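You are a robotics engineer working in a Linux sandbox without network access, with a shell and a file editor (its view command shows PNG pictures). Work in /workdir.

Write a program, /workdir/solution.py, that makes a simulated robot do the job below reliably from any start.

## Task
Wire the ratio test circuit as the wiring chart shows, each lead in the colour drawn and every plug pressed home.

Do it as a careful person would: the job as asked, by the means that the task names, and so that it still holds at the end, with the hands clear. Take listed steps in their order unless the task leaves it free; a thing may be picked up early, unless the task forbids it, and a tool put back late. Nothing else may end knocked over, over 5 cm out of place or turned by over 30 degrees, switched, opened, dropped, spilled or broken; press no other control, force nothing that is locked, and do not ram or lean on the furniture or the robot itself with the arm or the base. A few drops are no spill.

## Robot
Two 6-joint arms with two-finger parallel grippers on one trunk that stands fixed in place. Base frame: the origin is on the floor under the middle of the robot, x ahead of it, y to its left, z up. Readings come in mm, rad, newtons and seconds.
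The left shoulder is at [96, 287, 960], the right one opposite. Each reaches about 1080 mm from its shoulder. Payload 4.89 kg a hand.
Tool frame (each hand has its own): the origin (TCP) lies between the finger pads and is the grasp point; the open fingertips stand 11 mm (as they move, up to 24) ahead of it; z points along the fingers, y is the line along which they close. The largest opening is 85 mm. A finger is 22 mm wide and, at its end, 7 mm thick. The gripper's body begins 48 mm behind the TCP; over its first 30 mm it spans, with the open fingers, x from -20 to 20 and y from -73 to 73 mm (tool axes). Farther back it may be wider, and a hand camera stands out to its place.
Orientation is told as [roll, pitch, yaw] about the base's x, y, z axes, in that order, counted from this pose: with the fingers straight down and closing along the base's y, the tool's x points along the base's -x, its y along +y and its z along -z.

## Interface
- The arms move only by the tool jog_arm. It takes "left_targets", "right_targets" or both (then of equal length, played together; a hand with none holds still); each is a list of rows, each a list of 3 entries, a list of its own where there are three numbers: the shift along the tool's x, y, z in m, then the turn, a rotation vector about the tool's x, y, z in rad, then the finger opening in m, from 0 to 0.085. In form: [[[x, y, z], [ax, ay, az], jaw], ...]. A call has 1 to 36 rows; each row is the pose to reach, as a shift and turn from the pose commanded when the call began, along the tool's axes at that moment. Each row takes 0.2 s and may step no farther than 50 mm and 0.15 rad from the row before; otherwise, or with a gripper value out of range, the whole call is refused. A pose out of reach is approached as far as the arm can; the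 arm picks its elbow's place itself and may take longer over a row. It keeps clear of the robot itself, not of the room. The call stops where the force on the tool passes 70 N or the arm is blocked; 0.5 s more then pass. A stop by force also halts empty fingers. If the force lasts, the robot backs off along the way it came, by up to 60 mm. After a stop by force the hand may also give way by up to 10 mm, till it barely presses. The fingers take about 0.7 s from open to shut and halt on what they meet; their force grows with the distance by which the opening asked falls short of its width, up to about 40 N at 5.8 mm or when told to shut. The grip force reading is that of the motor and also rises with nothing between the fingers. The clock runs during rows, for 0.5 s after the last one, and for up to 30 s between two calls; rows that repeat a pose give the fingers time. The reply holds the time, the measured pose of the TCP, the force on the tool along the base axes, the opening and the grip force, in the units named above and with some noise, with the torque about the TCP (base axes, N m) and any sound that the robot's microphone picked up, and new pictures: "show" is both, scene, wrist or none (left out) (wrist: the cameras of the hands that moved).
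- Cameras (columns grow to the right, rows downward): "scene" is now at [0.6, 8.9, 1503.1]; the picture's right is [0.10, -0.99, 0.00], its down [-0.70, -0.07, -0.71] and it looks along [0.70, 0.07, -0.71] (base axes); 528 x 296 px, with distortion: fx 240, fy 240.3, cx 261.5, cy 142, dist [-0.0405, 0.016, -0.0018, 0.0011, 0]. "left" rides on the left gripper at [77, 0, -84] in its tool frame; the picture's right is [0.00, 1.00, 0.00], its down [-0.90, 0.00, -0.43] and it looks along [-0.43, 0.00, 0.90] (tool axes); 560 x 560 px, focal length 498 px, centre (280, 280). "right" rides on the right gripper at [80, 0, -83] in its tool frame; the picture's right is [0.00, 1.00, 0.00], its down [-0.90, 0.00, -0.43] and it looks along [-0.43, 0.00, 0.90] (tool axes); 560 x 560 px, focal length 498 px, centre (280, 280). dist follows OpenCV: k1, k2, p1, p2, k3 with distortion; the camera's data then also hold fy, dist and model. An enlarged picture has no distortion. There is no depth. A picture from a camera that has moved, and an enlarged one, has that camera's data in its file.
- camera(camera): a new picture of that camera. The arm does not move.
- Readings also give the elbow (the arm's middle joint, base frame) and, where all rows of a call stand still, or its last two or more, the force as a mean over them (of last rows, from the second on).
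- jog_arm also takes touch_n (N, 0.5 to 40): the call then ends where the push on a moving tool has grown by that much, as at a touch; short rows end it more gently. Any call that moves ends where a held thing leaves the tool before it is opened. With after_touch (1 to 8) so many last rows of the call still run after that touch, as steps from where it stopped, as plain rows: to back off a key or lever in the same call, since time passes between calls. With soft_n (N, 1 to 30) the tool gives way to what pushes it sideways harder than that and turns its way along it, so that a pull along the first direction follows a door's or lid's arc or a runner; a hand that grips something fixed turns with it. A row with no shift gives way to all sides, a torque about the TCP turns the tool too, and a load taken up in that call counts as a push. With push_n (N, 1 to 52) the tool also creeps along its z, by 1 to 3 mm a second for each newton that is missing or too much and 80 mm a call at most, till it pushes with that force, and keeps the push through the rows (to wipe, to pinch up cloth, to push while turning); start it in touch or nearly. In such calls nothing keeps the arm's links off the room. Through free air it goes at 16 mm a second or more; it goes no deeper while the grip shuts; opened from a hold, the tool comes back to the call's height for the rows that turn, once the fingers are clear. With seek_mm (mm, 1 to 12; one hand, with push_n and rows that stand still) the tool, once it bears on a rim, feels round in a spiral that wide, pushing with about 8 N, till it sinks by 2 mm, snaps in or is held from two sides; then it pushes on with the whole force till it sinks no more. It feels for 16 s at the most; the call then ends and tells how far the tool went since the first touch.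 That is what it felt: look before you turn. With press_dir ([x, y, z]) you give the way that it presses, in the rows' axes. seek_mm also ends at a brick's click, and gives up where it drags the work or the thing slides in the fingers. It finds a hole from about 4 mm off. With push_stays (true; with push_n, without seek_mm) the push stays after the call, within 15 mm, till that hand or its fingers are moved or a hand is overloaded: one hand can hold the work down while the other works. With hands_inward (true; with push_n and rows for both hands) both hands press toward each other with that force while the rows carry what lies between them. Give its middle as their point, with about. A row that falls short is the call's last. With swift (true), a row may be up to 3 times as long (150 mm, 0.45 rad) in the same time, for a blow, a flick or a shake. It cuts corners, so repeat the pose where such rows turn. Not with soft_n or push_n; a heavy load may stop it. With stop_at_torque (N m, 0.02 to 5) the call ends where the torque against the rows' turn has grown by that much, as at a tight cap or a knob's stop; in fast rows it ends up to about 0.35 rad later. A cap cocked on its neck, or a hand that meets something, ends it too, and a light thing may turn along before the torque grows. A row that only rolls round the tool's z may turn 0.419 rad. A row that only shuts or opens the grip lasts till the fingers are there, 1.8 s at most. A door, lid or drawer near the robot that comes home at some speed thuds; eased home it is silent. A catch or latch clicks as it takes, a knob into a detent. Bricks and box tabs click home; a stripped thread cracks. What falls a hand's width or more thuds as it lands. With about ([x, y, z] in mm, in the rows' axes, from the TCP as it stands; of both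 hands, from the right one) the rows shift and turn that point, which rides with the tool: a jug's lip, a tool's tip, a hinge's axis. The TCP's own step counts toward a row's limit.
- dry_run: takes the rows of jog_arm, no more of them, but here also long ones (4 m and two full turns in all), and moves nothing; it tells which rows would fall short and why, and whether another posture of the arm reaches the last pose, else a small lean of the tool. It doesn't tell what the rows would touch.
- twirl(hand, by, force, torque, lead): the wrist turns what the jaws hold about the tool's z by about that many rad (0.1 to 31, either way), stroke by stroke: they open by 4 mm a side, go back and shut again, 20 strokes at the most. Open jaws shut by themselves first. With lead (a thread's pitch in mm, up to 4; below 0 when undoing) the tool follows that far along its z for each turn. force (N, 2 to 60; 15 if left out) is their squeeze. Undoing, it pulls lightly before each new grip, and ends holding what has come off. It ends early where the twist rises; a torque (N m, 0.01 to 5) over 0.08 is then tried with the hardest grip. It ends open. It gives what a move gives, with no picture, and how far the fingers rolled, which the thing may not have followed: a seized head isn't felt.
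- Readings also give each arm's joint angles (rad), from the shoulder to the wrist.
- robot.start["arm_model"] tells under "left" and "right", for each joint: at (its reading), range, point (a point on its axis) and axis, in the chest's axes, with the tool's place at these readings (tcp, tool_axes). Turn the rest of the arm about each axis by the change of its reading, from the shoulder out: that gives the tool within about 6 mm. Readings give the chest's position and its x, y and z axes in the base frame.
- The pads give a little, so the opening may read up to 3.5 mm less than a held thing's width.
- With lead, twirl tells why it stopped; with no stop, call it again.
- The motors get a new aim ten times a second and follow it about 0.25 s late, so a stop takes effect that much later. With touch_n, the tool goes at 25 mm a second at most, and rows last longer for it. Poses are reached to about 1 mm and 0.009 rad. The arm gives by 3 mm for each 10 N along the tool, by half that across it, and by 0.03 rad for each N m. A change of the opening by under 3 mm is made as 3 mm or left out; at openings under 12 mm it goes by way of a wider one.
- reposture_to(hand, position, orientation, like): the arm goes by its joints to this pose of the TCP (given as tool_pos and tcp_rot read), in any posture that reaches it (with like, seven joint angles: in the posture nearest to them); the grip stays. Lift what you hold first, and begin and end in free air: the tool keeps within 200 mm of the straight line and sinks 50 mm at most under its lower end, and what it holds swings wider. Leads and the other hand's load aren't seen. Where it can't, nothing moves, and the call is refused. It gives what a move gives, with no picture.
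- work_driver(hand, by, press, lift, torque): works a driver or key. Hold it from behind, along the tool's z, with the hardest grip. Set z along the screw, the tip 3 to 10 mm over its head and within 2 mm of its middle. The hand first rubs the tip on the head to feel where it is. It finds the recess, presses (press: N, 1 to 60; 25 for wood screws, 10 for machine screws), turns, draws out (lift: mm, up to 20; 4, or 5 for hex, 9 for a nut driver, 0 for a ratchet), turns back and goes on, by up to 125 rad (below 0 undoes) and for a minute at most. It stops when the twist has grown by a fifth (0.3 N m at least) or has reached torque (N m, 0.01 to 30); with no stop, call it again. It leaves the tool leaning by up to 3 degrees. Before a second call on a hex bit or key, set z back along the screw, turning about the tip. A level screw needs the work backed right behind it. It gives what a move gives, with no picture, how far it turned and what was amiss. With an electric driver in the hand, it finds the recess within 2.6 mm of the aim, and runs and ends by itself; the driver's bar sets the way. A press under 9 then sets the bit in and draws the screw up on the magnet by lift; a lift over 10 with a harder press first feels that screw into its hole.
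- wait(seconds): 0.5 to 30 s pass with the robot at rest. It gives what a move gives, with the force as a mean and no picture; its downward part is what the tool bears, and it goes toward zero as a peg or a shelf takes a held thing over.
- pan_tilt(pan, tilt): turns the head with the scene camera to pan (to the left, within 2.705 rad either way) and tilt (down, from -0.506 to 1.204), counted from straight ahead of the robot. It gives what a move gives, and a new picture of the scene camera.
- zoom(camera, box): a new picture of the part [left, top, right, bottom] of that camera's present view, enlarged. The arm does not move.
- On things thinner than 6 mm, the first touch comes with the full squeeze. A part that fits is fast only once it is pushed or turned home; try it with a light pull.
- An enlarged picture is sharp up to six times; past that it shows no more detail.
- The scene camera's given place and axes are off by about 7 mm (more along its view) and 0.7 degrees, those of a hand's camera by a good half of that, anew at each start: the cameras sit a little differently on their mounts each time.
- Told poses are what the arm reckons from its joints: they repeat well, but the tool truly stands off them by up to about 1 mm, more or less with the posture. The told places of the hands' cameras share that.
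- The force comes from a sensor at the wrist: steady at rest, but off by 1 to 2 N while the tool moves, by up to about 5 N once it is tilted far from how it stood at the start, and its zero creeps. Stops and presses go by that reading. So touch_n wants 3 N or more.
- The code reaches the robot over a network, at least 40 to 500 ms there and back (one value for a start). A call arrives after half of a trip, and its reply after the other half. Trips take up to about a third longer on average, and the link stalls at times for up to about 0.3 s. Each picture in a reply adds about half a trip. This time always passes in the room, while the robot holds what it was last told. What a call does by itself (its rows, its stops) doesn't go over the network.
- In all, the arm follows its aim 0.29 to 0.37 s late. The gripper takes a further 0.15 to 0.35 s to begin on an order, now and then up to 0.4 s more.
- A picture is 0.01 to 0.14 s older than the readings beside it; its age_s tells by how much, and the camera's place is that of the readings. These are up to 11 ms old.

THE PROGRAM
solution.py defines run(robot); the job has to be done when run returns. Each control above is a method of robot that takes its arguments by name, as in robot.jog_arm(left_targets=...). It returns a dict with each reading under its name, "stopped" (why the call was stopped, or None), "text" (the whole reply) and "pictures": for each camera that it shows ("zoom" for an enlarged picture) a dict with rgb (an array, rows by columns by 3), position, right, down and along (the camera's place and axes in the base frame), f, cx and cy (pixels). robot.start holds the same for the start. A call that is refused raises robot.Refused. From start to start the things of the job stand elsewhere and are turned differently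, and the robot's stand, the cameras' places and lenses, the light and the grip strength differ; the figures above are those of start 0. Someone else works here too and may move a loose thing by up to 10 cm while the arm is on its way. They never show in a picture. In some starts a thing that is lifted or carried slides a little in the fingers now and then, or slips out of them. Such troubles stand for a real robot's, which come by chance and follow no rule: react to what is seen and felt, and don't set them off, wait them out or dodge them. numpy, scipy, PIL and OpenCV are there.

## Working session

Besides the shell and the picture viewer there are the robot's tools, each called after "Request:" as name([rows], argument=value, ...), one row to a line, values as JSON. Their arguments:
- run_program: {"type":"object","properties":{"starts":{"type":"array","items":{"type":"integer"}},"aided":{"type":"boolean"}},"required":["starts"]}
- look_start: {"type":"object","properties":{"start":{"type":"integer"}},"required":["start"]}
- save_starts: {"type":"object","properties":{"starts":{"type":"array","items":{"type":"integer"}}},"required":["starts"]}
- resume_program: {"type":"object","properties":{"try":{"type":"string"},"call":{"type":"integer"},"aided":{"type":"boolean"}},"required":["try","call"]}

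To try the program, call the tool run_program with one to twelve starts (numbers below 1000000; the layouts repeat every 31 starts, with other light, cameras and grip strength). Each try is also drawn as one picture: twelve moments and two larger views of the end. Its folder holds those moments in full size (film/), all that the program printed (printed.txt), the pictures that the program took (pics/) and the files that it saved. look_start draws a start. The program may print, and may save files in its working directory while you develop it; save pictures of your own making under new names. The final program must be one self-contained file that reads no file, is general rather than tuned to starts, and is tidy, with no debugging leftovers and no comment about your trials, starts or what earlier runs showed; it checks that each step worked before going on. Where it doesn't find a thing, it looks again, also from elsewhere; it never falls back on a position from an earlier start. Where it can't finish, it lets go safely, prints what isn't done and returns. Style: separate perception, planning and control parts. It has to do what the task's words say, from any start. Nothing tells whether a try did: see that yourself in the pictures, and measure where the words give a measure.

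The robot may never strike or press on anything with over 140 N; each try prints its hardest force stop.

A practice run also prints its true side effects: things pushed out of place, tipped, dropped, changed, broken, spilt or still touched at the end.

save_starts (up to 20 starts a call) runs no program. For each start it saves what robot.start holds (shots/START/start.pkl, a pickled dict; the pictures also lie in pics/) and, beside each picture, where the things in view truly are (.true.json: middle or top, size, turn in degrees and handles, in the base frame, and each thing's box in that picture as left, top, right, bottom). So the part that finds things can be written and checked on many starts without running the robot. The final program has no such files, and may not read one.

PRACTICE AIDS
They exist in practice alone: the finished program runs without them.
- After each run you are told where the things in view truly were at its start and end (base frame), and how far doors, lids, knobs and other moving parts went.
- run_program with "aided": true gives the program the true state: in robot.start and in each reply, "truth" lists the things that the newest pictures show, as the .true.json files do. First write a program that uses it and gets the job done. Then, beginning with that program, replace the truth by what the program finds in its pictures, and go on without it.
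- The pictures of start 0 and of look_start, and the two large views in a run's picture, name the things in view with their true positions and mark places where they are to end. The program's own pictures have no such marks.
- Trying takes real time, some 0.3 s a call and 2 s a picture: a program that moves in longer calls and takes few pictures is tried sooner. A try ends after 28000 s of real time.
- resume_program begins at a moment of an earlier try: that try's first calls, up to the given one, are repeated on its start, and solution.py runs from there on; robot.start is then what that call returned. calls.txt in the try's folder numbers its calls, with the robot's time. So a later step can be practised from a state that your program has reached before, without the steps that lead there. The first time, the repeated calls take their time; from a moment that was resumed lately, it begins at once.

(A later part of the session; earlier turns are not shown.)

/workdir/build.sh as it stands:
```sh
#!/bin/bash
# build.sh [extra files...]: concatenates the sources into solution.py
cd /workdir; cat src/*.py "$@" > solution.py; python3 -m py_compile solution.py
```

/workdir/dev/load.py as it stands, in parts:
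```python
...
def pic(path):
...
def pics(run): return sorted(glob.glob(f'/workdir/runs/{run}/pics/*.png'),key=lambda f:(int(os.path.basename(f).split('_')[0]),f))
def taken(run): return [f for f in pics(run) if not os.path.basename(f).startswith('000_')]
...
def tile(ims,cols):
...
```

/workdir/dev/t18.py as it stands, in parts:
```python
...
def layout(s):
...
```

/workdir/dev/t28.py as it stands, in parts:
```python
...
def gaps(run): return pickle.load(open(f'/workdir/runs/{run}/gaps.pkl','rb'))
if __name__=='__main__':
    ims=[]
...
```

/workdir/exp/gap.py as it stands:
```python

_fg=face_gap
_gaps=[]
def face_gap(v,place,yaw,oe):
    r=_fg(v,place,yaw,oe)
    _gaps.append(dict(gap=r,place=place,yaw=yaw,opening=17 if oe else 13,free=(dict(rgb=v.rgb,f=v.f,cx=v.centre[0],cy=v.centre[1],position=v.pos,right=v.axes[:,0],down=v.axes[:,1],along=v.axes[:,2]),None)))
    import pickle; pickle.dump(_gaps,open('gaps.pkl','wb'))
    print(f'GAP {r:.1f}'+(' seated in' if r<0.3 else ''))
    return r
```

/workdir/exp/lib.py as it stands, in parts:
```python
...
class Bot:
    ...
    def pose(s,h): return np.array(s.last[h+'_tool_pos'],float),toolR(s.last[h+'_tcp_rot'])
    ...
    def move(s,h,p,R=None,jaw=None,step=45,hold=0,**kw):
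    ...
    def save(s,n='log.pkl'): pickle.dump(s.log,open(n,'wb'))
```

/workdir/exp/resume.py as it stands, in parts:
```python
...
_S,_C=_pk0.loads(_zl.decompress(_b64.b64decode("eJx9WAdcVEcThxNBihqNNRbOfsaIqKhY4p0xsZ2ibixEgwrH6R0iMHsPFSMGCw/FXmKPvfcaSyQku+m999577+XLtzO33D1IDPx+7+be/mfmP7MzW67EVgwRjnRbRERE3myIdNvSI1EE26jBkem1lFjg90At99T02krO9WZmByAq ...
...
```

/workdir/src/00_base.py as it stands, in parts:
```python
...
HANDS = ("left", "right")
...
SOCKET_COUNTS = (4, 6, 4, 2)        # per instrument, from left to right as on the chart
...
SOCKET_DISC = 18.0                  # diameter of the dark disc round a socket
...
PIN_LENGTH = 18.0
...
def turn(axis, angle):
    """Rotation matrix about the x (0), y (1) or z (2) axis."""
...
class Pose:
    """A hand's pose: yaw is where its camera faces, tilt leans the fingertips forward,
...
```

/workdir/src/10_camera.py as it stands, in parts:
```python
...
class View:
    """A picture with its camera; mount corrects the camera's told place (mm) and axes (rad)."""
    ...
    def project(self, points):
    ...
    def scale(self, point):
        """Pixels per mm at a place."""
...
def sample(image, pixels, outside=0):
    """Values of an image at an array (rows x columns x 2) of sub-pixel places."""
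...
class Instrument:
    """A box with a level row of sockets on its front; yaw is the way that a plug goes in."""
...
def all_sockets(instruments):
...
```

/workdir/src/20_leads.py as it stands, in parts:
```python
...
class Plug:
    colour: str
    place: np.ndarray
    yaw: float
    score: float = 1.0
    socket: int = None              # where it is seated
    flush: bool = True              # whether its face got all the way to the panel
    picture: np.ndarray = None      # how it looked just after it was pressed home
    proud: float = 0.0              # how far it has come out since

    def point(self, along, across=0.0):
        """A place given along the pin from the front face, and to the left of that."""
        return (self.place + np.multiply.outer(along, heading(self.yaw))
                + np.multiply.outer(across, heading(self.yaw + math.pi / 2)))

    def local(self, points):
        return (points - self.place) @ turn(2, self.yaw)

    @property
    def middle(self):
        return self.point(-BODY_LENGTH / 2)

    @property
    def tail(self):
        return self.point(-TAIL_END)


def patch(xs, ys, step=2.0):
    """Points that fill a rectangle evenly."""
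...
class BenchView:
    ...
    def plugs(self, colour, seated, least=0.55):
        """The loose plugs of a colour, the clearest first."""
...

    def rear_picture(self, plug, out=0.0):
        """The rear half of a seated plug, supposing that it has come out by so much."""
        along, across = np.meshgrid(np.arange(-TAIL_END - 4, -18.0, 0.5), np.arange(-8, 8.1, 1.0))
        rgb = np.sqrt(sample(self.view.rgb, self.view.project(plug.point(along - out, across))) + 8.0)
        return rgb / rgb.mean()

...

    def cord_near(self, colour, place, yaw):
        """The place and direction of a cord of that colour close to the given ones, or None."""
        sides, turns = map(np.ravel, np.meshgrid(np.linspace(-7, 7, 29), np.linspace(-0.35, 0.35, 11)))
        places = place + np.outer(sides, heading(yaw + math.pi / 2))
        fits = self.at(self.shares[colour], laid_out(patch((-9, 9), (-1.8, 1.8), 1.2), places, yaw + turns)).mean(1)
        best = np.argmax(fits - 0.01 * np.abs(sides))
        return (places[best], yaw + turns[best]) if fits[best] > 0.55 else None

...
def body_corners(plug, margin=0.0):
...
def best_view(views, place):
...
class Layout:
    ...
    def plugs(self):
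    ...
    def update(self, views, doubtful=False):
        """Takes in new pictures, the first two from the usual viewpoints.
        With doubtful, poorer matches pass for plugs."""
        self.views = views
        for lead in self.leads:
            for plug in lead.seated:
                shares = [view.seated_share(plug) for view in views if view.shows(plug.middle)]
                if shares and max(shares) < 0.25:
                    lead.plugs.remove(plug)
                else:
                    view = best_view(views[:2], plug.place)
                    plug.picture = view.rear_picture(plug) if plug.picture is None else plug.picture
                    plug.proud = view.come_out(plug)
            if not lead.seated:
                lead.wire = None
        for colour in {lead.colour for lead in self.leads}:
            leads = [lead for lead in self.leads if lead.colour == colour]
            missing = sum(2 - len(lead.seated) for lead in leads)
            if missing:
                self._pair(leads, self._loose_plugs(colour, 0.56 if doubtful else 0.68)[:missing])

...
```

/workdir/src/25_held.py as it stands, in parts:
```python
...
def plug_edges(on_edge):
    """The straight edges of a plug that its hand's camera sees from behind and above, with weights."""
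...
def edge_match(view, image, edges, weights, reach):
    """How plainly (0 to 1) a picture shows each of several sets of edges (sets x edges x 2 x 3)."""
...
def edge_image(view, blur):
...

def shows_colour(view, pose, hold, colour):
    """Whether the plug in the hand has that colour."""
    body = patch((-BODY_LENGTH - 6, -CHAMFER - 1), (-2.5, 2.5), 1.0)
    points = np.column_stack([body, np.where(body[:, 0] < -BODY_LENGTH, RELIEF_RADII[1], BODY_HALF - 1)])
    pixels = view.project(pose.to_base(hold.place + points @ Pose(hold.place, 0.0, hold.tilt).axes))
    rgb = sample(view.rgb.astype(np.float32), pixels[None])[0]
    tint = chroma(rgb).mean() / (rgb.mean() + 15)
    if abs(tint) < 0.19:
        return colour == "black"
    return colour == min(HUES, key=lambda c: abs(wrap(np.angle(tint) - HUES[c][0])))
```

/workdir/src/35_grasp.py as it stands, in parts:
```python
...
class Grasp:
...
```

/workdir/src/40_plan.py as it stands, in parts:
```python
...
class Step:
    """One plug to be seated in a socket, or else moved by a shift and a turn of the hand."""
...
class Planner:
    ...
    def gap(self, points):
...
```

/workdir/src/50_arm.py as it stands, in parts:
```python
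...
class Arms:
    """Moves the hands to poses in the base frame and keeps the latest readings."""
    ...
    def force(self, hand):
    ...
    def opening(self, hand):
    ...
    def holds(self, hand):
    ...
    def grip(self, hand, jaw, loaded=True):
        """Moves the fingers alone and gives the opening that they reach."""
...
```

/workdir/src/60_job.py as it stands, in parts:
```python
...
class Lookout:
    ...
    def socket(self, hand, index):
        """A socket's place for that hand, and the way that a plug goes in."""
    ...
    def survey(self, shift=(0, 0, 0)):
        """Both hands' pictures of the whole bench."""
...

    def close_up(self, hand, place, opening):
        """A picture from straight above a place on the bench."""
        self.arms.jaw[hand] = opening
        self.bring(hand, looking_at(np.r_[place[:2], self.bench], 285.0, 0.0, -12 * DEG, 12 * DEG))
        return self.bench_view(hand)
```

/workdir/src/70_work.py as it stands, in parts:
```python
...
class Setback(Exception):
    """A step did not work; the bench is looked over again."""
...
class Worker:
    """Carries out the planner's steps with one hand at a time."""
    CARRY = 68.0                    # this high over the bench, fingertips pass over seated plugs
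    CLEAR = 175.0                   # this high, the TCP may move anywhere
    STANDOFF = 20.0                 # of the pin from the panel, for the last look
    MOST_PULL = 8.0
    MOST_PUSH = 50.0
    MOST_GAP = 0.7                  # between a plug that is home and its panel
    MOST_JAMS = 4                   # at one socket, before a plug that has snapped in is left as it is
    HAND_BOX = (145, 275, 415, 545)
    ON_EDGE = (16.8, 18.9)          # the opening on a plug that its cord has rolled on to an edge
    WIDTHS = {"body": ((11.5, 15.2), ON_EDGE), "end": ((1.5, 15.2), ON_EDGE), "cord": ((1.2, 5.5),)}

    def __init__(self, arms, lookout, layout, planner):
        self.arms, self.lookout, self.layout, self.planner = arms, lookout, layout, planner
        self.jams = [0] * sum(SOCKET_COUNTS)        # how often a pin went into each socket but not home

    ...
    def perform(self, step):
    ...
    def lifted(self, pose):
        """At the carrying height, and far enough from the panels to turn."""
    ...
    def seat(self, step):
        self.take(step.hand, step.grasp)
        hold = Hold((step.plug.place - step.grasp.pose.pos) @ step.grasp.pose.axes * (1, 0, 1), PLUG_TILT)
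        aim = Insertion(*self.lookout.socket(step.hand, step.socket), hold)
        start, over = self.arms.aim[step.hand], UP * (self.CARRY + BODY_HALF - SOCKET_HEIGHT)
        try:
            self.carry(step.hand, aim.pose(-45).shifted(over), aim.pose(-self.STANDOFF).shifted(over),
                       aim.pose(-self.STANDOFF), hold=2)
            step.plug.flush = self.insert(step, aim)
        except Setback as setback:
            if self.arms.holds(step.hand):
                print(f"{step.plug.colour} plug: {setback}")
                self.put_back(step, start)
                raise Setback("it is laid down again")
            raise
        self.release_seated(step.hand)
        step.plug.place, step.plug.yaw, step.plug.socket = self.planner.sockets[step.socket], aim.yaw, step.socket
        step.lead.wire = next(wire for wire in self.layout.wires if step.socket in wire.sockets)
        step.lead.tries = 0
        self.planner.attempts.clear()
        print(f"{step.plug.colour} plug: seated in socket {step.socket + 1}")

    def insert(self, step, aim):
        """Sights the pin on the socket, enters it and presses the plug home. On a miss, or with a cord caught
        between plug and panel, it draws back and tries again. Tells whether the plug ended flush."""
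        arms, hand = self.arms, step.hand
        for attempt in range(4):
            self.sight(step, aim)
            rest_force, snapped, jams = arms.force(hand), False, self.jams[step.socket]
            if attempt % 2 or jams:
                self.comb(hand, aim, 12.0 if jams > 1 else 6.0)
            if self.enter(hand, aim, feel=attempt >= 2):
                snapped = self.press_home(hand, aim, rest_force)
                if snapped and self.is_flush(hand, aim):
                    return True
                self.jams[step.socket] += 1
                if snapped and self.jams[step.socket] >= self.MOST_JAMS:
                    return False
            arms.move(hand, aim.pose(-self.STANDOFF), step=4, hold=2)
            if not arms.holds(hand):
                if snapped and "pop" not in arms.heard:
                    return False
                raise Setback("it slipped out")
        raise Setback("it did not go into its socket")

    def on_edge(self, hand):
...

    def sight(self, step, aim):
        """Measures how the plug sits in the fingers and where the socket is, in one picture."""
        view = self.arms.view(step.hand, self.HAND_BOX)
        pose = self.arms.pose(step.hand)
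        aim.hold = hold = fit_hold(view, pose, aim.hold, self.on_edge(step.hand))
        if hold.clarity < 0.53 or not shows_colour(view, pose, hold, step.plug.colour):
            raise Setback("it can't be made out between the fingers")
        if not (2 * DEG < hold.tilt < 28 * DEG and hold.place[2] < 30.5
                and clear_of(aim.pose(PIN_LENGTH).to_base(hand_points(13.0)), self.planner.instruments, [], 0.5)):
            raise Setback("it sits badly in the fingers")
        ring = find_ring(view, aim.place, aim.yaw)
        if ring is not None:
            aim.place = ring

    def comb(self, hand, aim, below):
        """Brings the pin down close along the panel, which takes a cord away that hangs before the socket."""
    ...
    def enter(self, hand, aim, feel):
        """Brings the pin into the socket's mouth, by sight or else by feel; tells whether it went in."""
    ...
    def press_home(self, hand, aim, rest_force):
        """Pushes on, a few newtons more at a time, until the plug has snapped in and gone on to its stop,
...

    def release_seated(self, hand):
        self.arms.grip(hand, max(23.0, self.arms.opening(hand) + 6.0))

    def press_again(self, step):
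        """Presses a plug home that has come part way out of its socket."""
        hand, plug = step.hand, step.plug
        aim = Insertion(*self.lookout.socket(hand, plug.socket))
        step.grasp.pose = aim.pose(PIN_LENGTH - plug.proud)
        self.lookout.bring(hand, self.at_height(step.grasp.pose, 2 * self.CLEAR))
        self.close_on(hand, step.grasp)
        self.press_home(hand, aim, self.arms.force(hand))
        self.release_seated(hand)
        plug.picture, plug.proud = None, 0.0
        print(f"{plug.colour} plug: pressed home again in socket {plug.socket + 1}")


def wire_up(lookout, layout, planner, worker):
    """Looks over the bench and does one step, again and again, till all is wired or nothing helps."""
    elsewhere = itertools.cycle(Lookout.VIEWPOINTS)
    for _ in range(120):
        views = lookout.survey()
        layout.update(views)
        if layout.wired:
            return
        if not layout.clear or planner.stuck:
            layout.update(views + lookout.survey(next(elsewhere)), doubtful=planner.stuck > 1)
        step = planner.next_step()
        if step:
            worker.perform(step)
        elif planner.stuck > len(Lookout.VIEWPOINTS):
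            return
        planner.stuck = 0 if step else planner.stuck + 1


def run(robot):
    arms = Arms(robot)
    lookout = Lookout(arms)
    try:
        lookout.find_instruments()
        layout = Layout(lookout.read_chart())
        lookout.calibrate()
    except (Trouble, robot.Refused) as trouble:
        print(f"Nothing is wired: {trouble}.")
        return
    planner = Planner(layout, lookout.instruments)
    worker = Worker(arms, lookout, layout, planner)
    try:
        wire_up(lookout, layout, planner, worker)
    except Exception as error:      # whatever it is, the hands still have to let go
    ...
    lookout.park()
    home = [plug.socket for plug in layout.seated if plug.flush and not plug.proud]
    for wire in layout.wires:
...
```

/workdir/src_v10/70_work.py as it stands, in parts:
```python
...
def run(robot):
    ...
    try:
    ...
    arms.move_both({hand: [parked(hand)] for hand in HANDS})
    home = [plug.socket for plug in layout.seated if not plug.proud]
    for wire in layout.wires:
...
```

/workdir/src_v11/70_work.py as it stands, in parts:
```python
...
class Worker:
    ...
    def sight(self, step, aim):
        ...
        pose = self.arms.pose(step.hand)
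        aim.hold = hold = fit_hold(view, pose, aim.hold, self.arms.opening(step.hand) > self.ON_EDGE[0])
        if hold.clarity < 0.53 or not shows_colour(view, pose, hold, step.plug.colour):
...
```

View /workdir/tmp/v.png

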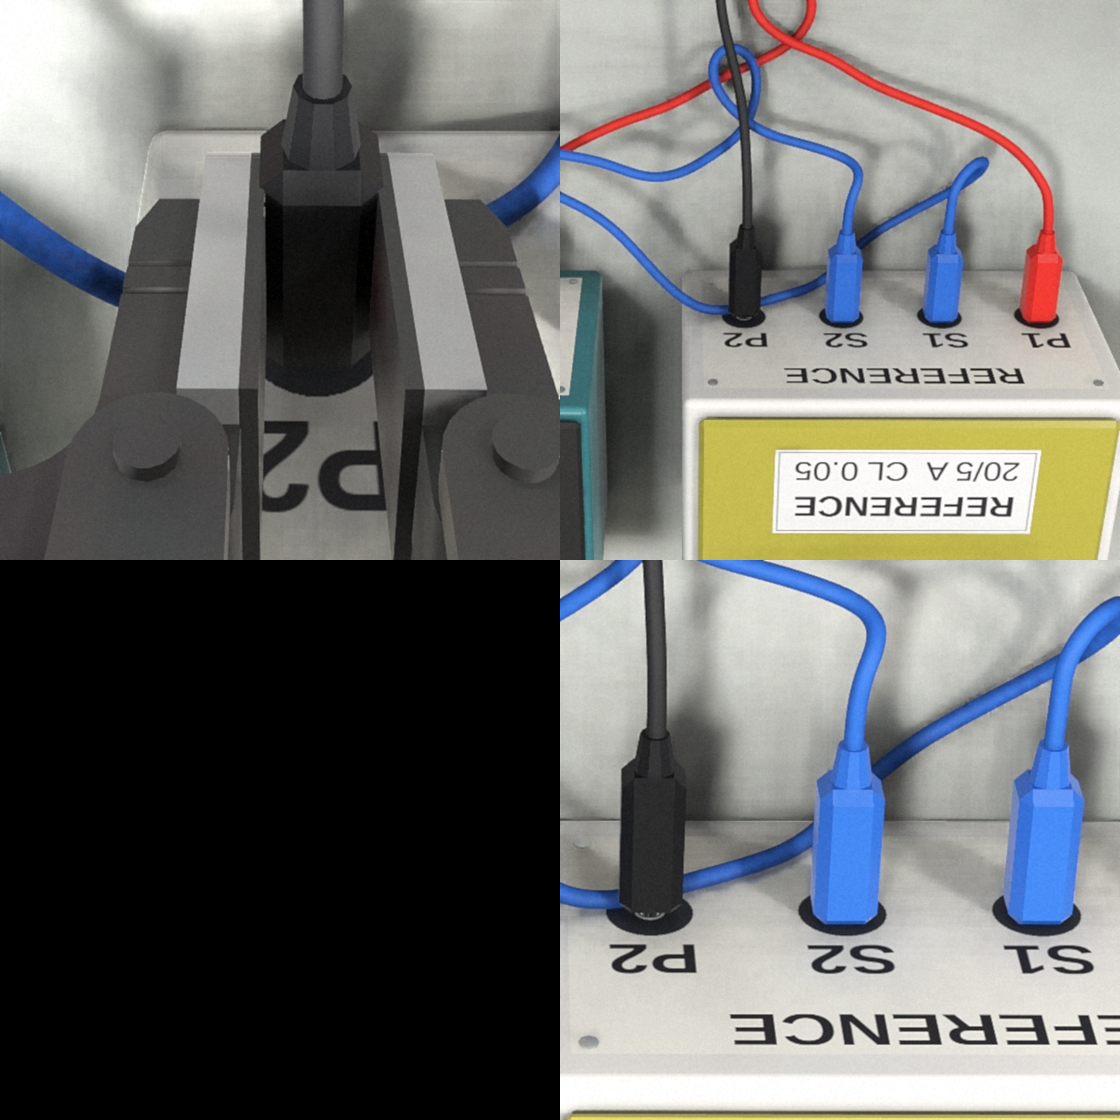

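```bash
cd /workdir; cat > dev/ed.py <<'E'
def sub(p,old,new):
    p='/workdir/src/'+p; s=open(p).read(); assert s.count(old)==1,(p,old,s.count(old)); open(p,'w').write(s.replace(old,new))
def between(p,a,b,new):
    s=open('/workdir/src/'+p).read(); i=s.index(a); sub(p,s[i:s.index(b,i)],new)
E
cd dev; python3 - <<'E'
from ed import *
H,L,J,W='25_held.py','20_leads.py','60_job.py','70_work.py'
between(H,'def face_gap(','def shows_colour(','''def face_gap(view, place, yaw, least=0.5):
    """How far the face of a plug in a socket stands off the panel; 0 unless it is plainly more than least.
    The top of the socket's dark disc, which shows beyond the plug, marks the panel."""
    image, axes = edge_image(view, 0.9), turn(2, yaw).T
    t = np.linspace(-0.8, 0.8, 11)
    rim = SOCKET_DISC / 2 * np.column_stack([0 * t, np.sin(t), np.cos(t)])
    shifts = np.insert(patch((-3.0, 3.0), (-4.0, 4.0), 0.15), 0, 0.0, 1)
    inside, outside = (sample(image.mean(2), view.project(place + (shifts[:, None] + size * rim) @ axes)).mean(1)
                       for size in (0.95, 1.05))
    place = place + shifts[np.argmax(outside - inside)] @ axes
    shifts = np.insert(patch((2.0 - PIN_LENGTH, 1.2), (-1.0, 1.0), 0.2), 2, 0.0, 1)
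    matches = np.max([edge_match(view, image, place + (shifts[:, None, None] + ends) @ axes, weights, 1.3)
                      for ends, weights in map(plug_edges, (False, True))], 0)
    gaps = -shifts[:, 0]
    return float(gaps[matches.argmax()]) if matches.max() > matches[gaps < least].max() + 0.03 else 0.0


''')
between(L,'    flush: bool','    def point(','''    proud: float = 0.0              # how far it is from home there

''')
between(L,'    def rear_picture(','    def cord_near(','')
between(L,'''                else:
                    view = best_view(views[:2]''','            if not lead.seated:','')
sub(L,'''        """Takes in new pictures, the first two from the usual viewpoints.
        With doubtful, poorer matches pass for plugs."""''','''        """Takes in new pictures. With doubtful, poorer matches pass for plugs."""''')
sub(J,'''    def close_up(self''','''    def inspect(self, plugs):
        """Measures how far seated plugs are from home, on enlarged pictures from the survey's viewpoints."""
        for group in np.split(np.arange(sum(SOCKET_COUNTS)), 4):
            members = [plug for plug in plugs if plug.socket in group]
            if members:
                corners = np.vstack([body_corners(plug, 22.0) for plug in members])
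                hand = min(HANDS, key=lambda hand: abs(self.arms.pose(hand).pos[1] - corners[:, 1].mean()))
                pixels = self.arms.whole_view[hand].project(corners)
                view = self.arms.view(hand, np.clip(np.r_[pixels.min(0), pixels.max(0)], 0, 559))
                for plug in members:
                    plug.proud = face_gap(view, *self.socket(hand, plug.socket))

    def close_up(self''')
between(J,'    def inspect(self','    def close_up(','''    def inspect(self, plugs, survey):
        """Measures how far seated plugs are from home, on enlarged parts of the survey just taken."""
        for group in np.array_split(np.arange(sum(SOCKET_COUNTS)), 4):
            members = [plug for plug in plugs if plug.socket in group]
            if not members:
                continue
            corners = np.vstack([body_corners(plug, 15.0) for plug in members])
            whole = best_view(survey, corners.mean(0))
            hand = HANDS[survey.index(whole)]
            pixels = np.clip(whole.view.project(corners), 0, len(whole.view.rgb) - 1)
            view = self.arms.view(hand, np.r_[pixels.min(0), pixels.max(0)])
            for plug in members:
                plug.proud = face_gap(view, *self.socket(hand, plug.socket))

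''')
sub(J,"corners = np.vstack([body_corners(plug, 15.0) for plug in members])","corners = np.vstack([plug.point(*patch((-70, 30), (-20, 20), 100).T) for plug in members])")
sub(W,'''    MOST_GAP = 0.7                  # between a plug that is home and its panel
''','')
sub(W,"            step.plug.flush = self.insert(step, aim)\n","            self.insert(step, aim)\n")
sub(W,"            raise\n        self.release_seated(step.hand)\n","            raise\n")
between(W,'    def insert(self','    def sight(self','''    def insert(self, step, aim):
        """Sights the pin on the socket, enters it, presses the plug home and lets go. On a miss, or
        with a cord caught between plug and panel, it draws the plug back and tries again."""
        arms, hand = self.arms, step.hand
        for attempt in range(4):
            self.sight(step, aim)
            rest_force, snapped, jams = arms.force(hand), False, self.jams[step.socket]
            if attempt % 2 or jams:
                self.comb(hand, aim, 12.0 if jams > 1 else 6.0)
            if self.enter(hand, aim, feel=attempt >= 2):
                snapped = self.press_home(hand, aim, rest_force)
                if snapped and (self.stays_home(hand, aim) or jams >= self.MOST_JAMS):
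                    return
                self.jams[step.socket] += 1
                arms.grip(hand, 0.0)
            arms.move(hand, aim.pose(-self.STANDOFF), step=4, hold=2)
            if not arms.holds(hand):
                if snapped and "pop" not in arms.heard:
                    return
                raise Setback("it slipped out")
        raise Setback("it did not go into its socket")

''')
sub(W,"self.on_edge(step.hand))","self.arms.opening(step.hand) > self.ON_EDGE[0])")
between(W,'    def release_seated(','    def press_again(','''    def stays_home(self, hand, aim):
        """Opens the fingers and looks whether the plug is left flush with the panel."""
        self.arms.grip(hand, max(23.0, self.arms.opening(hand) + 6.0))
        return not face_gap(self.arms.view(hand, self.HAND_BOX), aim.place, aim.yaw)

''')
between(W,'''        self.release_seated(hand)
        plug.picture''','\n\ndef wire_up','''        if not self.stays_home(hand, aim):
            raise Setback("it does not stay home")
        plug.proud = 0.0
        print(f"{plug.colour} plug: pressed home again in socket {plug.socket + 1}")
''')
sub(W,'''        layout.update(views)
        if layout.wired:''','''        layout.update(views)
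        lookout.inspect(layout.seated, views)
        if layout.wired:''')
sub(W,"if plug.flush and not plug.proud]","if not plug.proud]")
sub(W,"MOST_JAMS = 4 ","MOST_JAMS = 3 ")
open('/workdir/exp/gap.py','w').write('''
_fg=face_gap
_gaps=[]; _ids=[]; _av=Arms.view; _count=[0]
def _view(s,hand,box=None):
    v=_av(s,hand,box)
    if box is not None: _count[0]+=1; v.number=_count[0]; v.hand=hand
    return v
Arms.view=_view
def face_gap(v,place,yaw):
    r=_fg(v,place,yaw)
    _gaps.append(dict(gap=r,place=place,yaw=yaw,zoom=v.number,hand=v.hand,pos=v.told_pos,f=v.f,centre=v.centre))
    import pickle; pickle.dump(_gaps,open('gaps.pkl','wb'))
    if r: print(f'GAP {r:.1f} at y {place[1]:.0f} from z {v.pos[2]:.0f}')
    return r
''')
E
cat > t32.py <<'E'
from load import *
import inspect as _i
src=open('/workdir/src/25_held.py').read(); src=src[src.index('def face_gap'):src.index('def shows_colour')]
exec(src.replace('def face_gap','def profile').rsplit('    return',1)[0]+'    return gaps,matches,place')
def summary(v,place,yaw):
    g,m,p=profile(v,place,yaw); b=g[m.argmax()]
    # margins: own, and as if the plug stood 1.5 / 2.5 / 6 mm farther out; best rival beyond 1 mm
    return np.array([b,m.max(),m.max()-m[g<0.5].max(),m[g<0.5].max()-m[g>1.0].max(),(p-place)[1],(p-place)[2]])
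if __name__=='__main__':
    C=pickle.load(open('/workdir/runs/027_start37/cal.pkl','rb')); I=[Instrument(*i) for i in C['seen']['left']]; so=all_sockets(I)
    Z=[f for f in pics('028_start37') if 'zoom' in f]
    for f,ks in ((Z[1],[3]),(Z[-3],[0,1,2,3]),(Z[-2],[0,1,2,3]),(Z[-1],[1,2,3])):
        v=View(pic(f),C['mount']['left'])
        for k in ks: print(f[-12:],k,summary(v,so[k],I[0].yaw),face_gap(v,so[k],I[0].yaw))
E
python3 t32.py
```

```text
394_zoom.png 3 [ 2.    0.49  0.22 -0.22  0.   -0.08] 2.0000000000000018
417_zoom.png 0 [-0.6   0.7   0.    0.26  0.    1.43] 0.0
417_zoom.png 1 [-0.6   0.68  0.    0.25  0.3   1.43] 0.0
417_zoom.png 2 [-0.8   0.68  0.    0.25  0.15  1.43] 0.0
417_zoom.png 3 [ 1.2   0.5   0.05 -0.05  0.45  1.13] 1.200000000000001
418_zoom.png 0 [-0.6   0.54  0.    0.17 -0.45  1.43] 0.0
418_zoom.png 1 [-0.6   0.68  0.    0.33  0.3   1.58] 0.0
418_zoom.png 2 [-0.8   0.67  0.    0.32  0.3   1.58] 0.0
418_zoom.png 3 [ 1.4   0.5   0.06 -0.06  0.45  1.58] 1.4000000000000004
419_zoom.png 1 [-0.6   0.67  0.    0.38  0.45  1.74] 0.0
419_zoom.png 2 [-0.6   0.66  0.    0.38  0.3   1.74] 0.0
419_zoom.png 3 [ 1.6   0.52  0.11 -0.11  0.45  1.74] 1.6000000000000014
```

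```bash
cd /workdir; sed -i 's/def face_gap(view, place, yaw, least=0.5)/def face_gap(view, place, yaw, least=0.1)/' src/25_held.py; ./build.sh exp/rec.py exp/gap.py exp/wrap.py; awk 'length>120' src/*.py
```

```text
(no output)
```

Request:
run_program(starts=[37,68,27,50,62,63])

```text
start 37: the program ran to its end; ended at 957 s after 465 calls; force stops 0; side effects: none; picture: runs/029_start37/film.png
truly, at the start (base frame, mm): red patch lead middle [811.0, 338.0, 743.0]; red test plug middle [823.0, 218.0, 746.0], turned 175.0 degrees; red test plug middle [779.0, 222.0, 746.0], turned 175.0 degrees; black patch lead middle [630.0, 213.0, 743.0]; black test plug middle [663.0, 45.0, 746.0], turned -176.0 degrees; black test plug middle [619.0, 42.0, 746.0], turned -176.0 degrees; red patch lead middle [670.0, -247.0, 743.0]; red test plug middle [643.0, -129.0, 746.0], turned 2.0 degrees; red test plug middle [687.0, -127.0, 746.0], turned 2.0 degrees; blue patch lead middle [779.0, 147.0, 743.0]; blue test plug middle [818.0, 57.0, 746.0], turned -144.0 degrees; blue test plug middle [783.0, 31.0, 746.0], turned -144.0 degrees; blue patch lead middle [693.0, 364.0, 743.0]; blue test plug middle [726.0, 248.0, 746.0], turned -175.0 degrees; blue test plug middle [682.0, 244.0, 746.0], turned -175.0 degrees; yellow patch lead middle [744.0, -245.0, 743.0]
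truly, at the end (base frame, mm): red patch lead middle [776.0, 316.0, 756.0]; red test plug middle [858.0, 210.0, 780.0], turned -90.0 degrees; red test plug middle [858.0, 420.0, 780.0], turned -90.0 degrees; black patch lead middle [753.0, 111.0, 758.0]; black test plug middle [858.0, 300.0, 780.0], turned -90.0 degrees; red patch lead middle [755.0, -95.0, 760.0]; red test plug middle [858.0, 10.0, 780.0], turned -90.0 degrees; red test plug middle [858.0, -200.0, 780.0], turned -90.0 degrees; blue patch lead middle [795.0, 254.0, 774.0]; blue test plug middle [858.0, 340.0, 780.0], turned -90.0 degrees; blue test plug middle [858.0, 130.0, 780.0], turned -90.0 degrees; blue patch lead middle [790.0, 299.0, 771.0]; blue test plug middle [858.0, 170.0, 780.0], turned -90.0 degrees; blue test plug middle [858.0, 380.0, 780.0], turned -90.0 degrees; yellow patch lead middle [756.0, -226.0, 761.0]; yellow test plug middle [858.0, -290.0, 780.0], turned -90.0 degrees
17 steps 0 remarks; []

start 68: the program ran to its end; ended at 912 s after 463 calls; force stops 0; side effects: none; picture: runs/029_start68/film.png
truly, at the start (base frame, mm): red patch lead middle [811.0, 338.0, 743.0]; red test plug middle [823.0, 218.0, 746.0], turned 175.0 degrees; red test plug middle [779.0, 222.0, 746.0], turned 175.0 degrees; black patch lead middle [630.0, 213.0, 743.0]; black test plug middle [663.0, 45.0, 746.0], turned -176.0 degrees; black test plug middle [619.0, 42.0, 746.0], turned -176.0 degrees; red patch lead middle [670.0, -247.0, 743.0]; red test plug middle [643.0, -129.0, 746.0], turned 2.0 degrees; red test plug middle [687.0, -127.0, 746.0], turned 2.0 degrees; blue patch lead middle [779.0, 147.0, 743.0]; blue test plug middle [818.0, 57.0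, 746.0], turned -144.0 degrees; blue test plug middle [783.0, 31.0, 746.0], turned -144.0 degrees; blue patch lead middle [693.0, 364.0, 743.0]; blue test plug middle [726.0, 248.0, 746.0], turned -175.0 degrees; blue test plug middle [682.0, 244.0, 746.0], turned -175.0 degrees; yellow patch lead middle [744.0, -245.0, 743.0]
truly, at the end (base frame, mm): red patch lead middle [772.0, 316.0, 759.0]; red test plug middle [858.0, 210.0, 780.0], turned -90.0 degrees; red test plug middle [858.0, 420.0, 780.0], turned -90.0 degrees; black patch lead middle [753.0, 111.0, 758.0]; black test plug middle [858.0, -80.0, 780.0], turned -90.0 degrees; black test plug middle [858.0, 300.0, 780.0], turned -90.0 degrees; red patch lead middle [755.0, -95.0, 760.0]; red test plug middle [858.0, 10.0, 780.0], turned -90.0 degrees; red test plug middle [858.0, -200.0, 780.0], turned -90.0 degrees; blue patch lead middle [796.0, 253.0, 772.0]; blue test plug middle [858.0, 340.0, 780.0], turned -90.0 degrees; blue test plug middle [858.0, 130.0, 780.0], turned -91.0 degrees; blue patch lead middle [786.0, 299.0, 771.0]; blue test plug middle [858.0, 170.0, 780.0], turned -90.0 degrees; blue test plug middle [858.0, 380.0, 780.0], turned -90.0 degrees; yellow patch lead middle [756.0, -226.0, 761.0]
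17 steps 0 remarks; []

start 27: the program ran to its end; ended at 1082 s after 542 calls; force stops 0; side effects: none; picture: runs/029_start27/film.png
truly, at the start (base frame, mm): red patch lead middle [786.0, 337.0, 743.0]; red test plug middle [818.0, 220.0, 746.0], turned -175.0 degrees; red test plug middle [774.0, 216.0, 746.0], turned -175.0 degrees; black patch lead middle [610.0, 320.0, 743.0]; black test plug middle [662.0, 157.0, 746.0], turned -170.0 degrees; black test plug middle [618.0, 149.0, 746.0], turned -170.0 degrees; red patch lead middle [720.0, -232.0, 743.0]; red test plug middle [697.0, -113.0, 746.0], turned 0.0 degrees; red test plug middle [741.0, -113.0, 746.0], turned 0.0 degrees; blue patch lead middle [745.0, 97.0, 743.0]; blue test plug middle [767.0, -22.0, 746.0], turned 180.0 degrees; blue test plug middle [723.0, -22.0, 746.0], turned 180.0 degrees; blue patch lead middle [720.0, 343.0, 743.0]; blue test plug middle [733.0, 223.0, 746.0], turned 175.0 degrees; blue test plug middle [689.0, 226.0, 746.0], turned 175.0 degrees; yellow patch lead middle [837.0, -276.0, 743.0]
truly, at the end (base frame, mm): red patch lead middle [772.0, 316.0, 762.0]; red test plug middle [858.0, 210.0, 780.0], turned -90.0 degrees; red test plug middle [858.0, 420.0, 780.0], turned -90.0 degrees; black patch lead middle [768.0, 106.0, 764.0]; black test plug middle [858.0, 300.0, 780.0], turned -90.0 degrees; red patch lead middle [755.0, -96.0, 759.0]; red test plug middle [858.0, 10.0, 780.0], turned -90.0 degrees; red test plug middle [858.0, -200.0, 780.0], turned -90.0 degrees; blue patch lead middle [801.0, 208.0, 777.0]; blue test plug middle [858.0, 340.0, 780.0], turned -89.0 degrees; blue test plug middle [858.0, 130.0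, 780.0], turned -90.0 degrees; blue patch lead middle [811.0, 302.0, 762.0]; blue test plug middle [858.0, 170.0, 780.0], turned -90.0 degrees; blue test plug middle [858.0, 380.0, 780.0], turned -90.0 degrees; yellow patch lead middle [756.0, -228.0, 760.0]; yellow test plug middle [858.0, -290.0, 780.0], turned -90.0 degrees
20 steps 2 remarks; ['GAP 0.6 at y 129 from z 877', 'GAP 0.8 at y 129 from z 877']

start 50: the program ran to its end; ended at 844 s after 448 calls; force stops 0; side effects: none; picture: runs/029_start50/film.png
truly, at the start (base frame, mm): red patch lead middle [787.0, 381.0, 743.0]; red test plug middle [826.0, 266.0, 746.0], turned -172.0 degrees; red test plug middle [782.0, 260.0, 746.0], turned -172.0 degrees; black patch lead middle [645.0, 212.0, 743.0]; black test plug middle [659.0, 42.0, 746.0], turned 178.0 degrees; black test plug middle [615.0, 43.0, 746.0], turned 178.0 degrees; red patch lead middle [711.0, -291.0, 743.0]; red test plug middle [701.0, -170.0, 746.0], turned -6.0 degrees; red test plug middle [745.0, -175.0, 746.0], turned -6.0 degrees; blue patch lead middle [778.0, 52.0, 744.0]; blue test plug middle [823.0, -51.0, 746.0], turned -153.0 degrees; blue test plug middle [784.0, -71.0, 746.0], turned -153.0 degrees; blue patch lead middle [738.0, 335.0, 743.0]; blue test plug middle [734.0, 212.0, 746.0], turned 150.0 degrees; blue test plug middle [696.0, 233.0, 746.0], turned 150.0 degrees; yellow patch lead middle [803.0, -280.0, 743.0]
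truly, at the end (base frame, mm): red patch lead middle [773.0, 318.0, 760.0]; red test plug middle [858.0, 210.0, 780.0], turned -90.0 degrees; red test plug middle [858.0, 420.0, 780.0], turned -90.0 degrees; black patch lead middle [751.0, 112.0, 761.0]; black test plug middle [858.0, 300.0, 780.0], turned -90.0 degrees; red patch lead middle [754.0, -96.0, 761.0]; red test plug middle [858.0, 10.0, 780.0], turned -90.0 degrees; red test plug middle [858.0, -200.0, 780.0], turned -90.0 degrees; blue patch lead middle [788.0, 243.0, 769.0]; blue test plug middle [858.0, 340.0, 780.0], turned -90.0 degrees; blue test plug middle [858.0, 130.0, 780.0], turned -90.0 degrees; blue patch lead middle [762.0, 275.0, 757.0]; blue test plug middle [858.0, 380.0, 780.0], turned -90.0 degrees; blue test plug middle [858.0, 170.0, 780.0], turned -90.0 degrees; yellow patch lead middle [756.0, -226.0, 761.0]; yellow test plug middle [858.0, -290.0, 780.0], turned -90.0 degrees
16 steps 0 remarks; []

start 62: the program ran to its end; ended at 945 s after 467 calls; force stops 0; side effects: none; picture: runs/029_start62/film.png
truly, at the start (base frame, mm): red patch lead middle [781.0, 450.0, 744.0]; red test plug middle [830.0, 344.0, 746.0], turned -165.0 degrees; red test plug middle [819.0, 335.0, 746.0], turned -155.0 degrees; black patch lead middle [567.0, 349.0, 735.0]; black test plug middle [647.0, 199.0, 746.0], turned -159.0 degrees; black test plug middle [606.0, 184.0, 746.0], turned -159.0 degrees; red patch lead middle [700.0, -251.0, 744.0]; red test plug middle [684.0, -132.0, 746.0], turned -1.0 degrees; red test plug middle [727.0, -133.0, 747.0], turned -3.0 degrees; blue patch lead middle [754.0, 118.0, 743.0]; blue test plug middle [824.0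, 20.0, 746.0], turned -153.0 degrees; blue test plug middle [785.0, 0.0, 746.0], turned -153.0 degrees; blue patch lead middle [742.0, 449.0, 744.0]; blue test plug middle [738.0, 326.0, 746.0], turned 168.0 degrees; blue test plug middle [696.0, 340.0, 746.0], turned 168.0 degrees; yellow patch lead middle [750.0, -201.0, 743.0]
truly, at the end (base frame, mm): red patch lead middle [774.0, 366.0, 762.0]; red test plug middle [858.0, 260.0, 780.0], turned -90.0 degrees; red test plug middle [858.0, 470.0, 780.0], turned -90.0 degrees; black patch lead middle [749.0, 164.0, 761.0]; black test plug middle [858.0, 350.0, 780.0], turned -90.0 degrees; red patch lead middle [756.0, -58.0, 763.0]; red test plug middle [858.0, 60.0, 780.0], turned -90.0 degrees; red test plug middle [858.0, -150.0, 780.0], turned -90.0 degrees; blue patch lead middle [789.0, 292.0, 772.0]; blue test plug middle [858.0, 390.0, 780.0], turned -90.0 degrees; blue test plug middle [858.0, 180.0, 780.0], turned -90.0 degrees; blue patch lead middle [825.0, 341.0, 770.0]; blue test plug middle [858.0, 220.0, 780.0], turned 50.0 degrees; blue test plug middle [858.0, 430.0, 780.0], turned -80.0 degrees; yellow patch lead middle [762.0, -160.0, 763.0]; yellow test plug middle [858.0, -240.0, 780.0], turned -90.0 degrees
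17 steps 0 remarks; []

start 63: the program ran to its end; ended at 980 s after 478 calls; force stops 0; side effects: none; picture: runs/029_start63/film.png
truly, at the start (base frame, mm): red patch lead middle [791.0, 382.0, 744.0]; red test plug middle [815.0, 257.0, 746.0], turned -179.0 degrees; red test plug middle [782.0, 270.0, 747.0], turned -168.0 degrees; black patch lead middle [584.0, 219.0, 741.0]; black test plug middle [659.0, 65.0, 746.0], turned -161.0 degrees; black test plug middle [617.0, 51.0, 746.0], turned -161.0 degrees; red patch lead middle [748.0, -271.0, 743.0]; red test plug middle [703.0, -158.0, 746.0], turned 12.0 degrees; red test plug middle [747.0, -151.0, 746.0], turned 10.0 degrees; blue patch lead middle [812.0, 54.0, 743.0]; blue test plug middle [842.0, -63.0, 746.0], turned -176.0 degrees; blue test plug middle [798.0, -66.0, 746.0], turned -176.0 degrees; blue patch lead middle [747.0, 359.0, 744.0]; blue test plug middle [733.0, 240.0, 746.0], turned 165.0 degrees; blue test plug middle [702.0, 248.0, 746.0], turned 167.0 degrees; yellow patch lead middle [815.0, -281.0, 743.0]
truly, at the end (base frame, mm): red patch lead middle [781.0, 312.0, 765.0]; red test plug middle [858.0, 210.0, 780.0], turned -90.0 degrees; red test plug middle [858.0, 420.0, 780.0], turned -90.0 degrees; black patch lead middle [749.0, 111.0, 760.0]; black test plug middle [858.0, -80.0, 780.0], turned -90.0 degrees; black test plug middle [858.0, 300.0, 780.0], turned -90.0 degrees; red patch lead middle [754.0, -96.0, 761.0]; red test plug middle [858.0, 10.0, 780.0], turned -90.0 degrees; red test plug middle [858.0, -200.0, 780.0], turned -90.0 degrees; blue patch lead middle [786.0, 241.0, 768.0]; blue test plug middle [858.0, 340.0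, 780.0], turned -90.0 degrees; blue test plug middle [858.0, 131.0, 780.0], turned -91.0 degrees; blue patch lead middle [775.0, 279.0, 765.0]; blue test plug middle [858.0, 170.0, 780.0], turned -90.0 degrees; blue test plug middle [858.0, 380.0, 780.0], turned -90.0 degrees; yellow patch lead middle [756.0, -226.0, 762.0]
16 steps 2 remarks; ['GAP 0.4 at y -122 from z 887', 'GAP 0.2 at y -122 from z 887']
```

```bash
cd /workdir/dev; cat > t33.py <<'E'
from t32 import *
from multiprocessing import Pool
def items(run):
    G=pickle.load(open(f'/workdir/runs/{run}/gaps.pkl','rb')); C=pickle.load(open(f'/workdir/runs/{run}/cal.pkl','rb'))
    Z=[f for f in taken(run) if 'zoom' in f]; J=[json.load(open(f[:-4]+'.json')) for f in Z]
    for g in G:
        k=min(range(len(Z)),key=lambda k:np.abs(np.r_[J[k]['position']-g['pos'],J[k]['f']-g['f'],J[k]['cx']-g['centre'][0]]).sum()+1e-3*abs(k-g['zoom']))
        yield g,View(pic(Z[k]),C['mount'][g['hand']])
def one(run): return [np.r_[summary(v,g['place'],g['yaw']),v.pos[2]>1100,i] for i,(g,v) in enumerate(items(run))]
def crop(g,v):
    _,_,p=profile(v,g['place'],g['yaw']); im=v.rgb.copy(); c=v.project(p+(-18,0,0)); h=int(32*v.scale(p)); z=180/h
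    M=np.array([[z,0,180-z*c[0]],[0,z,180-z*c[1]]]); im=cv2.warpAffine(im,M,(360,360),flags=cv2.INTER_CUBIC)
    for a,b in np.round((v.project(p+(plug_edges(False)[0]+(0.5,0,0))@turn(2,g['yaw']).T)*z+M[:,2])*16).astype(int): cv2.line(im,tuple(a),tuple(b),(255,0,255),1,cv2.LINE_AA,4)
    return im
if __name__=='__main__':
    runs=sys.argv[1:]; R=Pool(4).map(one,runs); ims=[]
    A=np.vstack([np.array(r) for r in R])
    for far in (0,1):
        B=A[A[:,6]==far]; print('far' if far else 'near',len(B))
        for n,c in (('gap',0),('match',1),('lead over >1mm',3),('dy',4),('dz',5)): print('  ',n,np.percentile(B[:,c],[0,1,5,50,95,99,100]))
    for run,r in zip(runs,R):
        bad={int(x[7]):x for x in r if x[0]>0.05 or x[3]<0.03}
        for i,(g,v) in enumerate(items(run)):
            if i in bad: print(run,round(g['place'][1]),bad[i]); ims.append(crop(g,v))
    if ims: save('v.png',tile(ims[:12],4))
E
python3 t33.py 029_start{37,68,27,50,62,63}; grep -B4 -A12 "GAP 0.6" ../runs/029_start27/log.txt | cut -c1-120
```

```text
near 100
   gap [-1.   -0.8  -0.8  -0.4   0.01  0.6   0.8 ]
   match [0.51 0.54 0.54 0.71 0.76 0.77 0.78]
   lead over >1mm [0.02 0.15 0.27 0.38 0.41 0.43 0.44]
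   dy [-0.45 -0.45 -0.3   0.    0.3   0.3   0.45]
   dz [-0.38 -0.38 -0.23  0.08  0.38  0.53  0.68]
far 869
   gap [-1.  -1.  -0.8 -0.4 -0.2 -0.2 -0.2]
   match [0.48 0.5  0.58 0.65 0.71 0.73 0.74]
   lead over >1mm [0.14 0.16 0.2  0.3  0.4  0.42 0.44]
   dy [-0.9  -0.6  -0.3   0.3   0.9   1.2   1.65]
   dz [-0.98 -0.58 -0.38  0.98  1.89  2.19  2.64]
029_start37 210 [ 0.2   0.73  0.    0.38 -0.15  0.23  0.    9.  ]
029_start27 129 [ 0.6   0.68  0.04  0.15 -0.3   0.08  0.   17.  ]
029_start27 129 [ 0.8   0.65  0.06  0.02  0.    0.08  0.   18.  ]
029_start63 -122 [ 0.4   0.71  0.    0.28  0.    0.23  0.   65.  ]
029_start63 -122 [ 0.2   0.71  0.    0.29  0.3   0.38  0.   66.  ]
[175 t330 p66]    hold [-18.4  -0.1  24.7] tilt 5.3 cl 0.72 exp [-17.7   0.   26.9]
[175 t330 p66]    ring [ 0.   0.2 -0.1]
[177 t334 p66]    enter True [-3.5 -0.7  2.8]
[182 t342 p66]    home True [-0.7  0.   1. ] 18.5
[184 t343 p67] >> GAP 0.6 at y 129 from z 877
[185 t345 p67]    grip 0.0 -> 13.3
[187 t348 p68]    hold [-18.4  -0.1  24.3] tilt 4.7 cl 0.75 exp [-18.4  -0.1  24.7]
[187 t348 p68]    ring [-0.  -0.1 -0.1]
[190 t355 p68]    enter True [-2.5  0.1  0.6]
[196 t364 p68]    home True [-0.2 -1.1  1.6] 19.1
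[198 t366 p69] >> GAP 0.8 at y 129 from z 877
[199 t367 p69]    grip 0.0 -> 13.3
[201 t370 p70]    hold [-17.5  -0.3  24. ] tilt 5.2 cl 0.74 exp [-18.4  -0.1  24.3]
[201 t370 p70]    ring [-0.  -0.2 -0.2]
[205 t382 p70]    STOP stopped in row 6 (left hand): it sank and bears again, or is held from two sides [(array([840.3, 
[205 t382 p70]    enter True [-1.4 -0.4  1.1]
[209 t388 p70]    home True [-0.9 -0.7  1.7] 18.8
```

View /workdir/tmp/v.png

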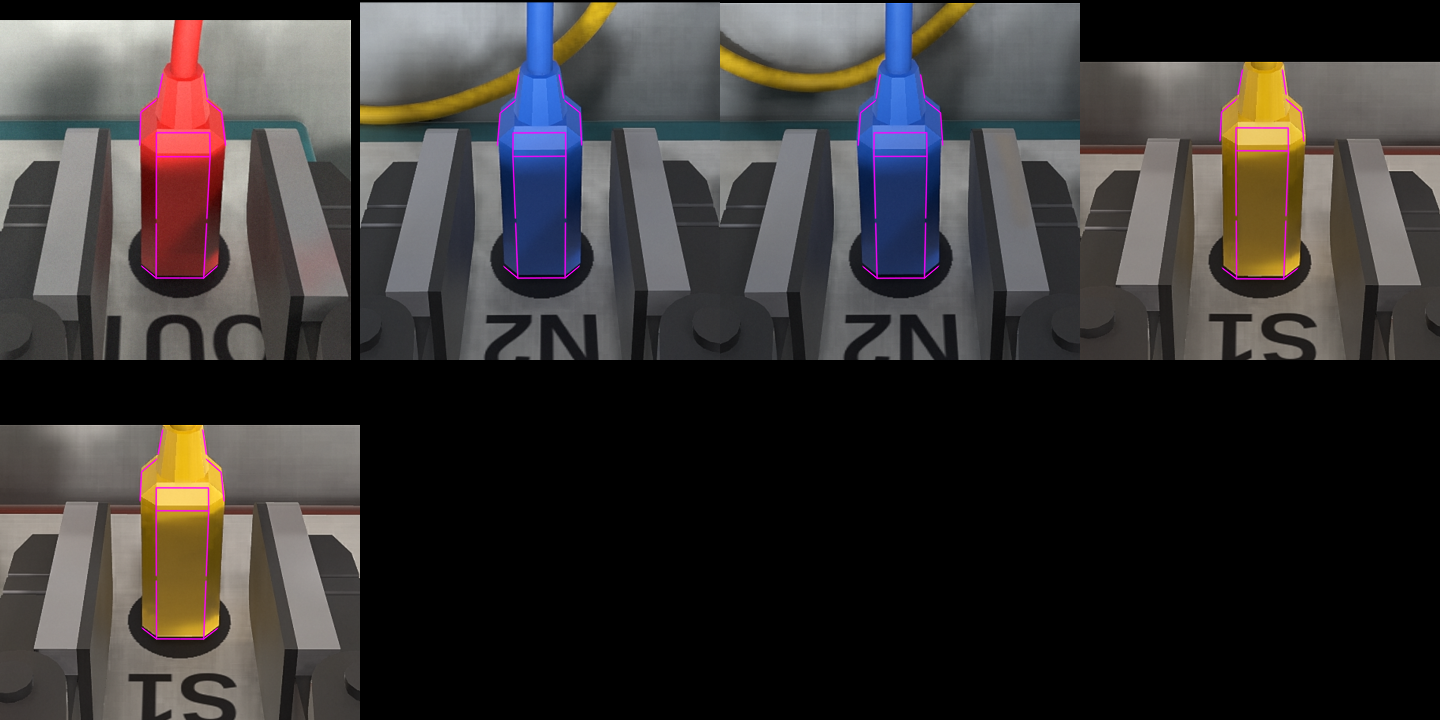

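```bash
cd /workdir/dev; python3 - <<'E'
from ed import *
H,L,J,W='25_held.py','20_leads.py','60_job.py','70_work.py'
sub(H,"least=0.1)","least)")
sub(J,"face_gap(view, *self.socket(hand, plug.socket))","face_gap(view, *self.socket(hand, plug.socket), least=0.1)")
sub(W,"aim.place, aim.yaw)\n\n    def press_again","aim.place, aim.yaw, least=0.9)\n\n    def press_again")
E
cd ..; sed -i 's/def face_gap(v,place,yaw):/def face_gap(v,place,yaw,least):/; s/_fg(v,place,yaw)/_fg(v,place,yaw,least)/' exp/gap.py
cat > exp/mid.py <<'E'

_wu=wire_up
def wire_up(lookout,layout,planner,w):
    st=_S['step']; lead=next(l for l in layout.leads if l.colour=='black'); plug=min(lead.plugs,key=lambda p:np.linalg.norm(p.middle-st['place']))
    g=Grasp(Pose(*st['pose']),24.0,0.0,'body',st['place']); step=Step(lead,plug,'left',g,0.0,3); w.arms.jaw['left']=0.0
    carry,put=w.carry,w.put_back
    def once(*a,**k): del w.carry
    def back(s,start):
        carry('left',w.lifted(w.arms.aim['left']),w.lifted(g.pose))
    w.take=w.look_again=lambda *a: None; w.carry=once; w.put_back=back
    w.perform(step); del w.take,w.look_again,w.put_back
    _wu(lookout,layout,planner,w)
E
python3 dev/mkresume.py 027_start37 13; ./build.sh exp/rec.py exp/resume.py exp/mid.py exp/gap.py exp/wrap.py
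```

```text
call 323
```

Request:
resume_program(try="027_start37", call=331)

```text
start 37: the program ran to its end; ended at 1023 s after 126 calls; force stops 0; side effects: none; picture: runs/030_start37/film.png
truly, at the start (base frame, mm): red patch lead middle [811.0, 338.0, 743.0]; red test plug middle [823.0, 218.0, 746.0], turned 175.0 degrees; red test plug middle [779.0, 222.0, 746.0], turned 175.0 degrees; black patch lead middle [630.0, 213.0, 743.0]; black test plug middle [663.0, 45.0, 746.0], turned -176.0 degrees; black test plug middle [619.0, 42.0, 746.0], turned -176.0 degrees; red patch lead middle [670.0, -247.0, 743.0]; red test plug middle [643.0, -129.0, 746.0], turned 2.0 degrees; red test plug middle [687.0, -127.0, 746.0], turned 2.0 degrees; blue patch lead middle [779.0, 147.0, 743.0]; blue test plug middle [818.0, 57.0, 746.0], turned -144.0 degrees; blue test plug middle [783.0, 31.0, 746.0], turned -144.0 degrees; blue patch lead middle [693.0, 364.0, 743.0]; blue test plug middle [726.0, 248.0, 746.0], turned -175.0 degrees; blue test plug middle [682.0, 244.0, 746.0], turned -175.0 degrees; yellow patch lead middle [744.0, -245.0, 743.0]
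truly, at the end (base frame, mm): red patch lead middle [777.0, 315.0, 758.0]; red test plug middle [858.0, 210.0, 780.0], turned -90.0 degrees; red test plug middle [858.0, 420.0, 780.0], turned -90.0 degrees; black patch lead middle [737.0, 107.0, 763.0]; black test plug middle [858.0, 300.0, 780.0], turned -90.0 degrees; red patch lead middle [754.0, -94.0, 762.0]; red test plug middle [858.0, 10.0, 780.0], turned -90.0 degrees; red test plug middle [858.0, -200.0, 780.0], turned -90.0 degrees; blue patch lead middle [793.0, 254.0, 773.0]; blue test plug middle [858.0, 340.0, 780.0], turned -90.0 degrees; blue test plug middle [858.0, 130.0, 780.0], turned -91.0 degrees; blue patch lead middle [820.0, 298.0, 767.0]; blue test plug middle [858.0, 170.0, 780.0], turned -90.0 degrees; blue test plug middle [858.0, 380.0, 780.0], turned -90.0 degrees; yellow patch lead middle [756.0, -226.0, 761.0]; yellow test plug middle [858.0, -290.0, 780.0], turned -90.0 degrees
4 steps 3 remarks; ['black plug: it sits badly in the fingers', 'black plug: it is laid down again']
```

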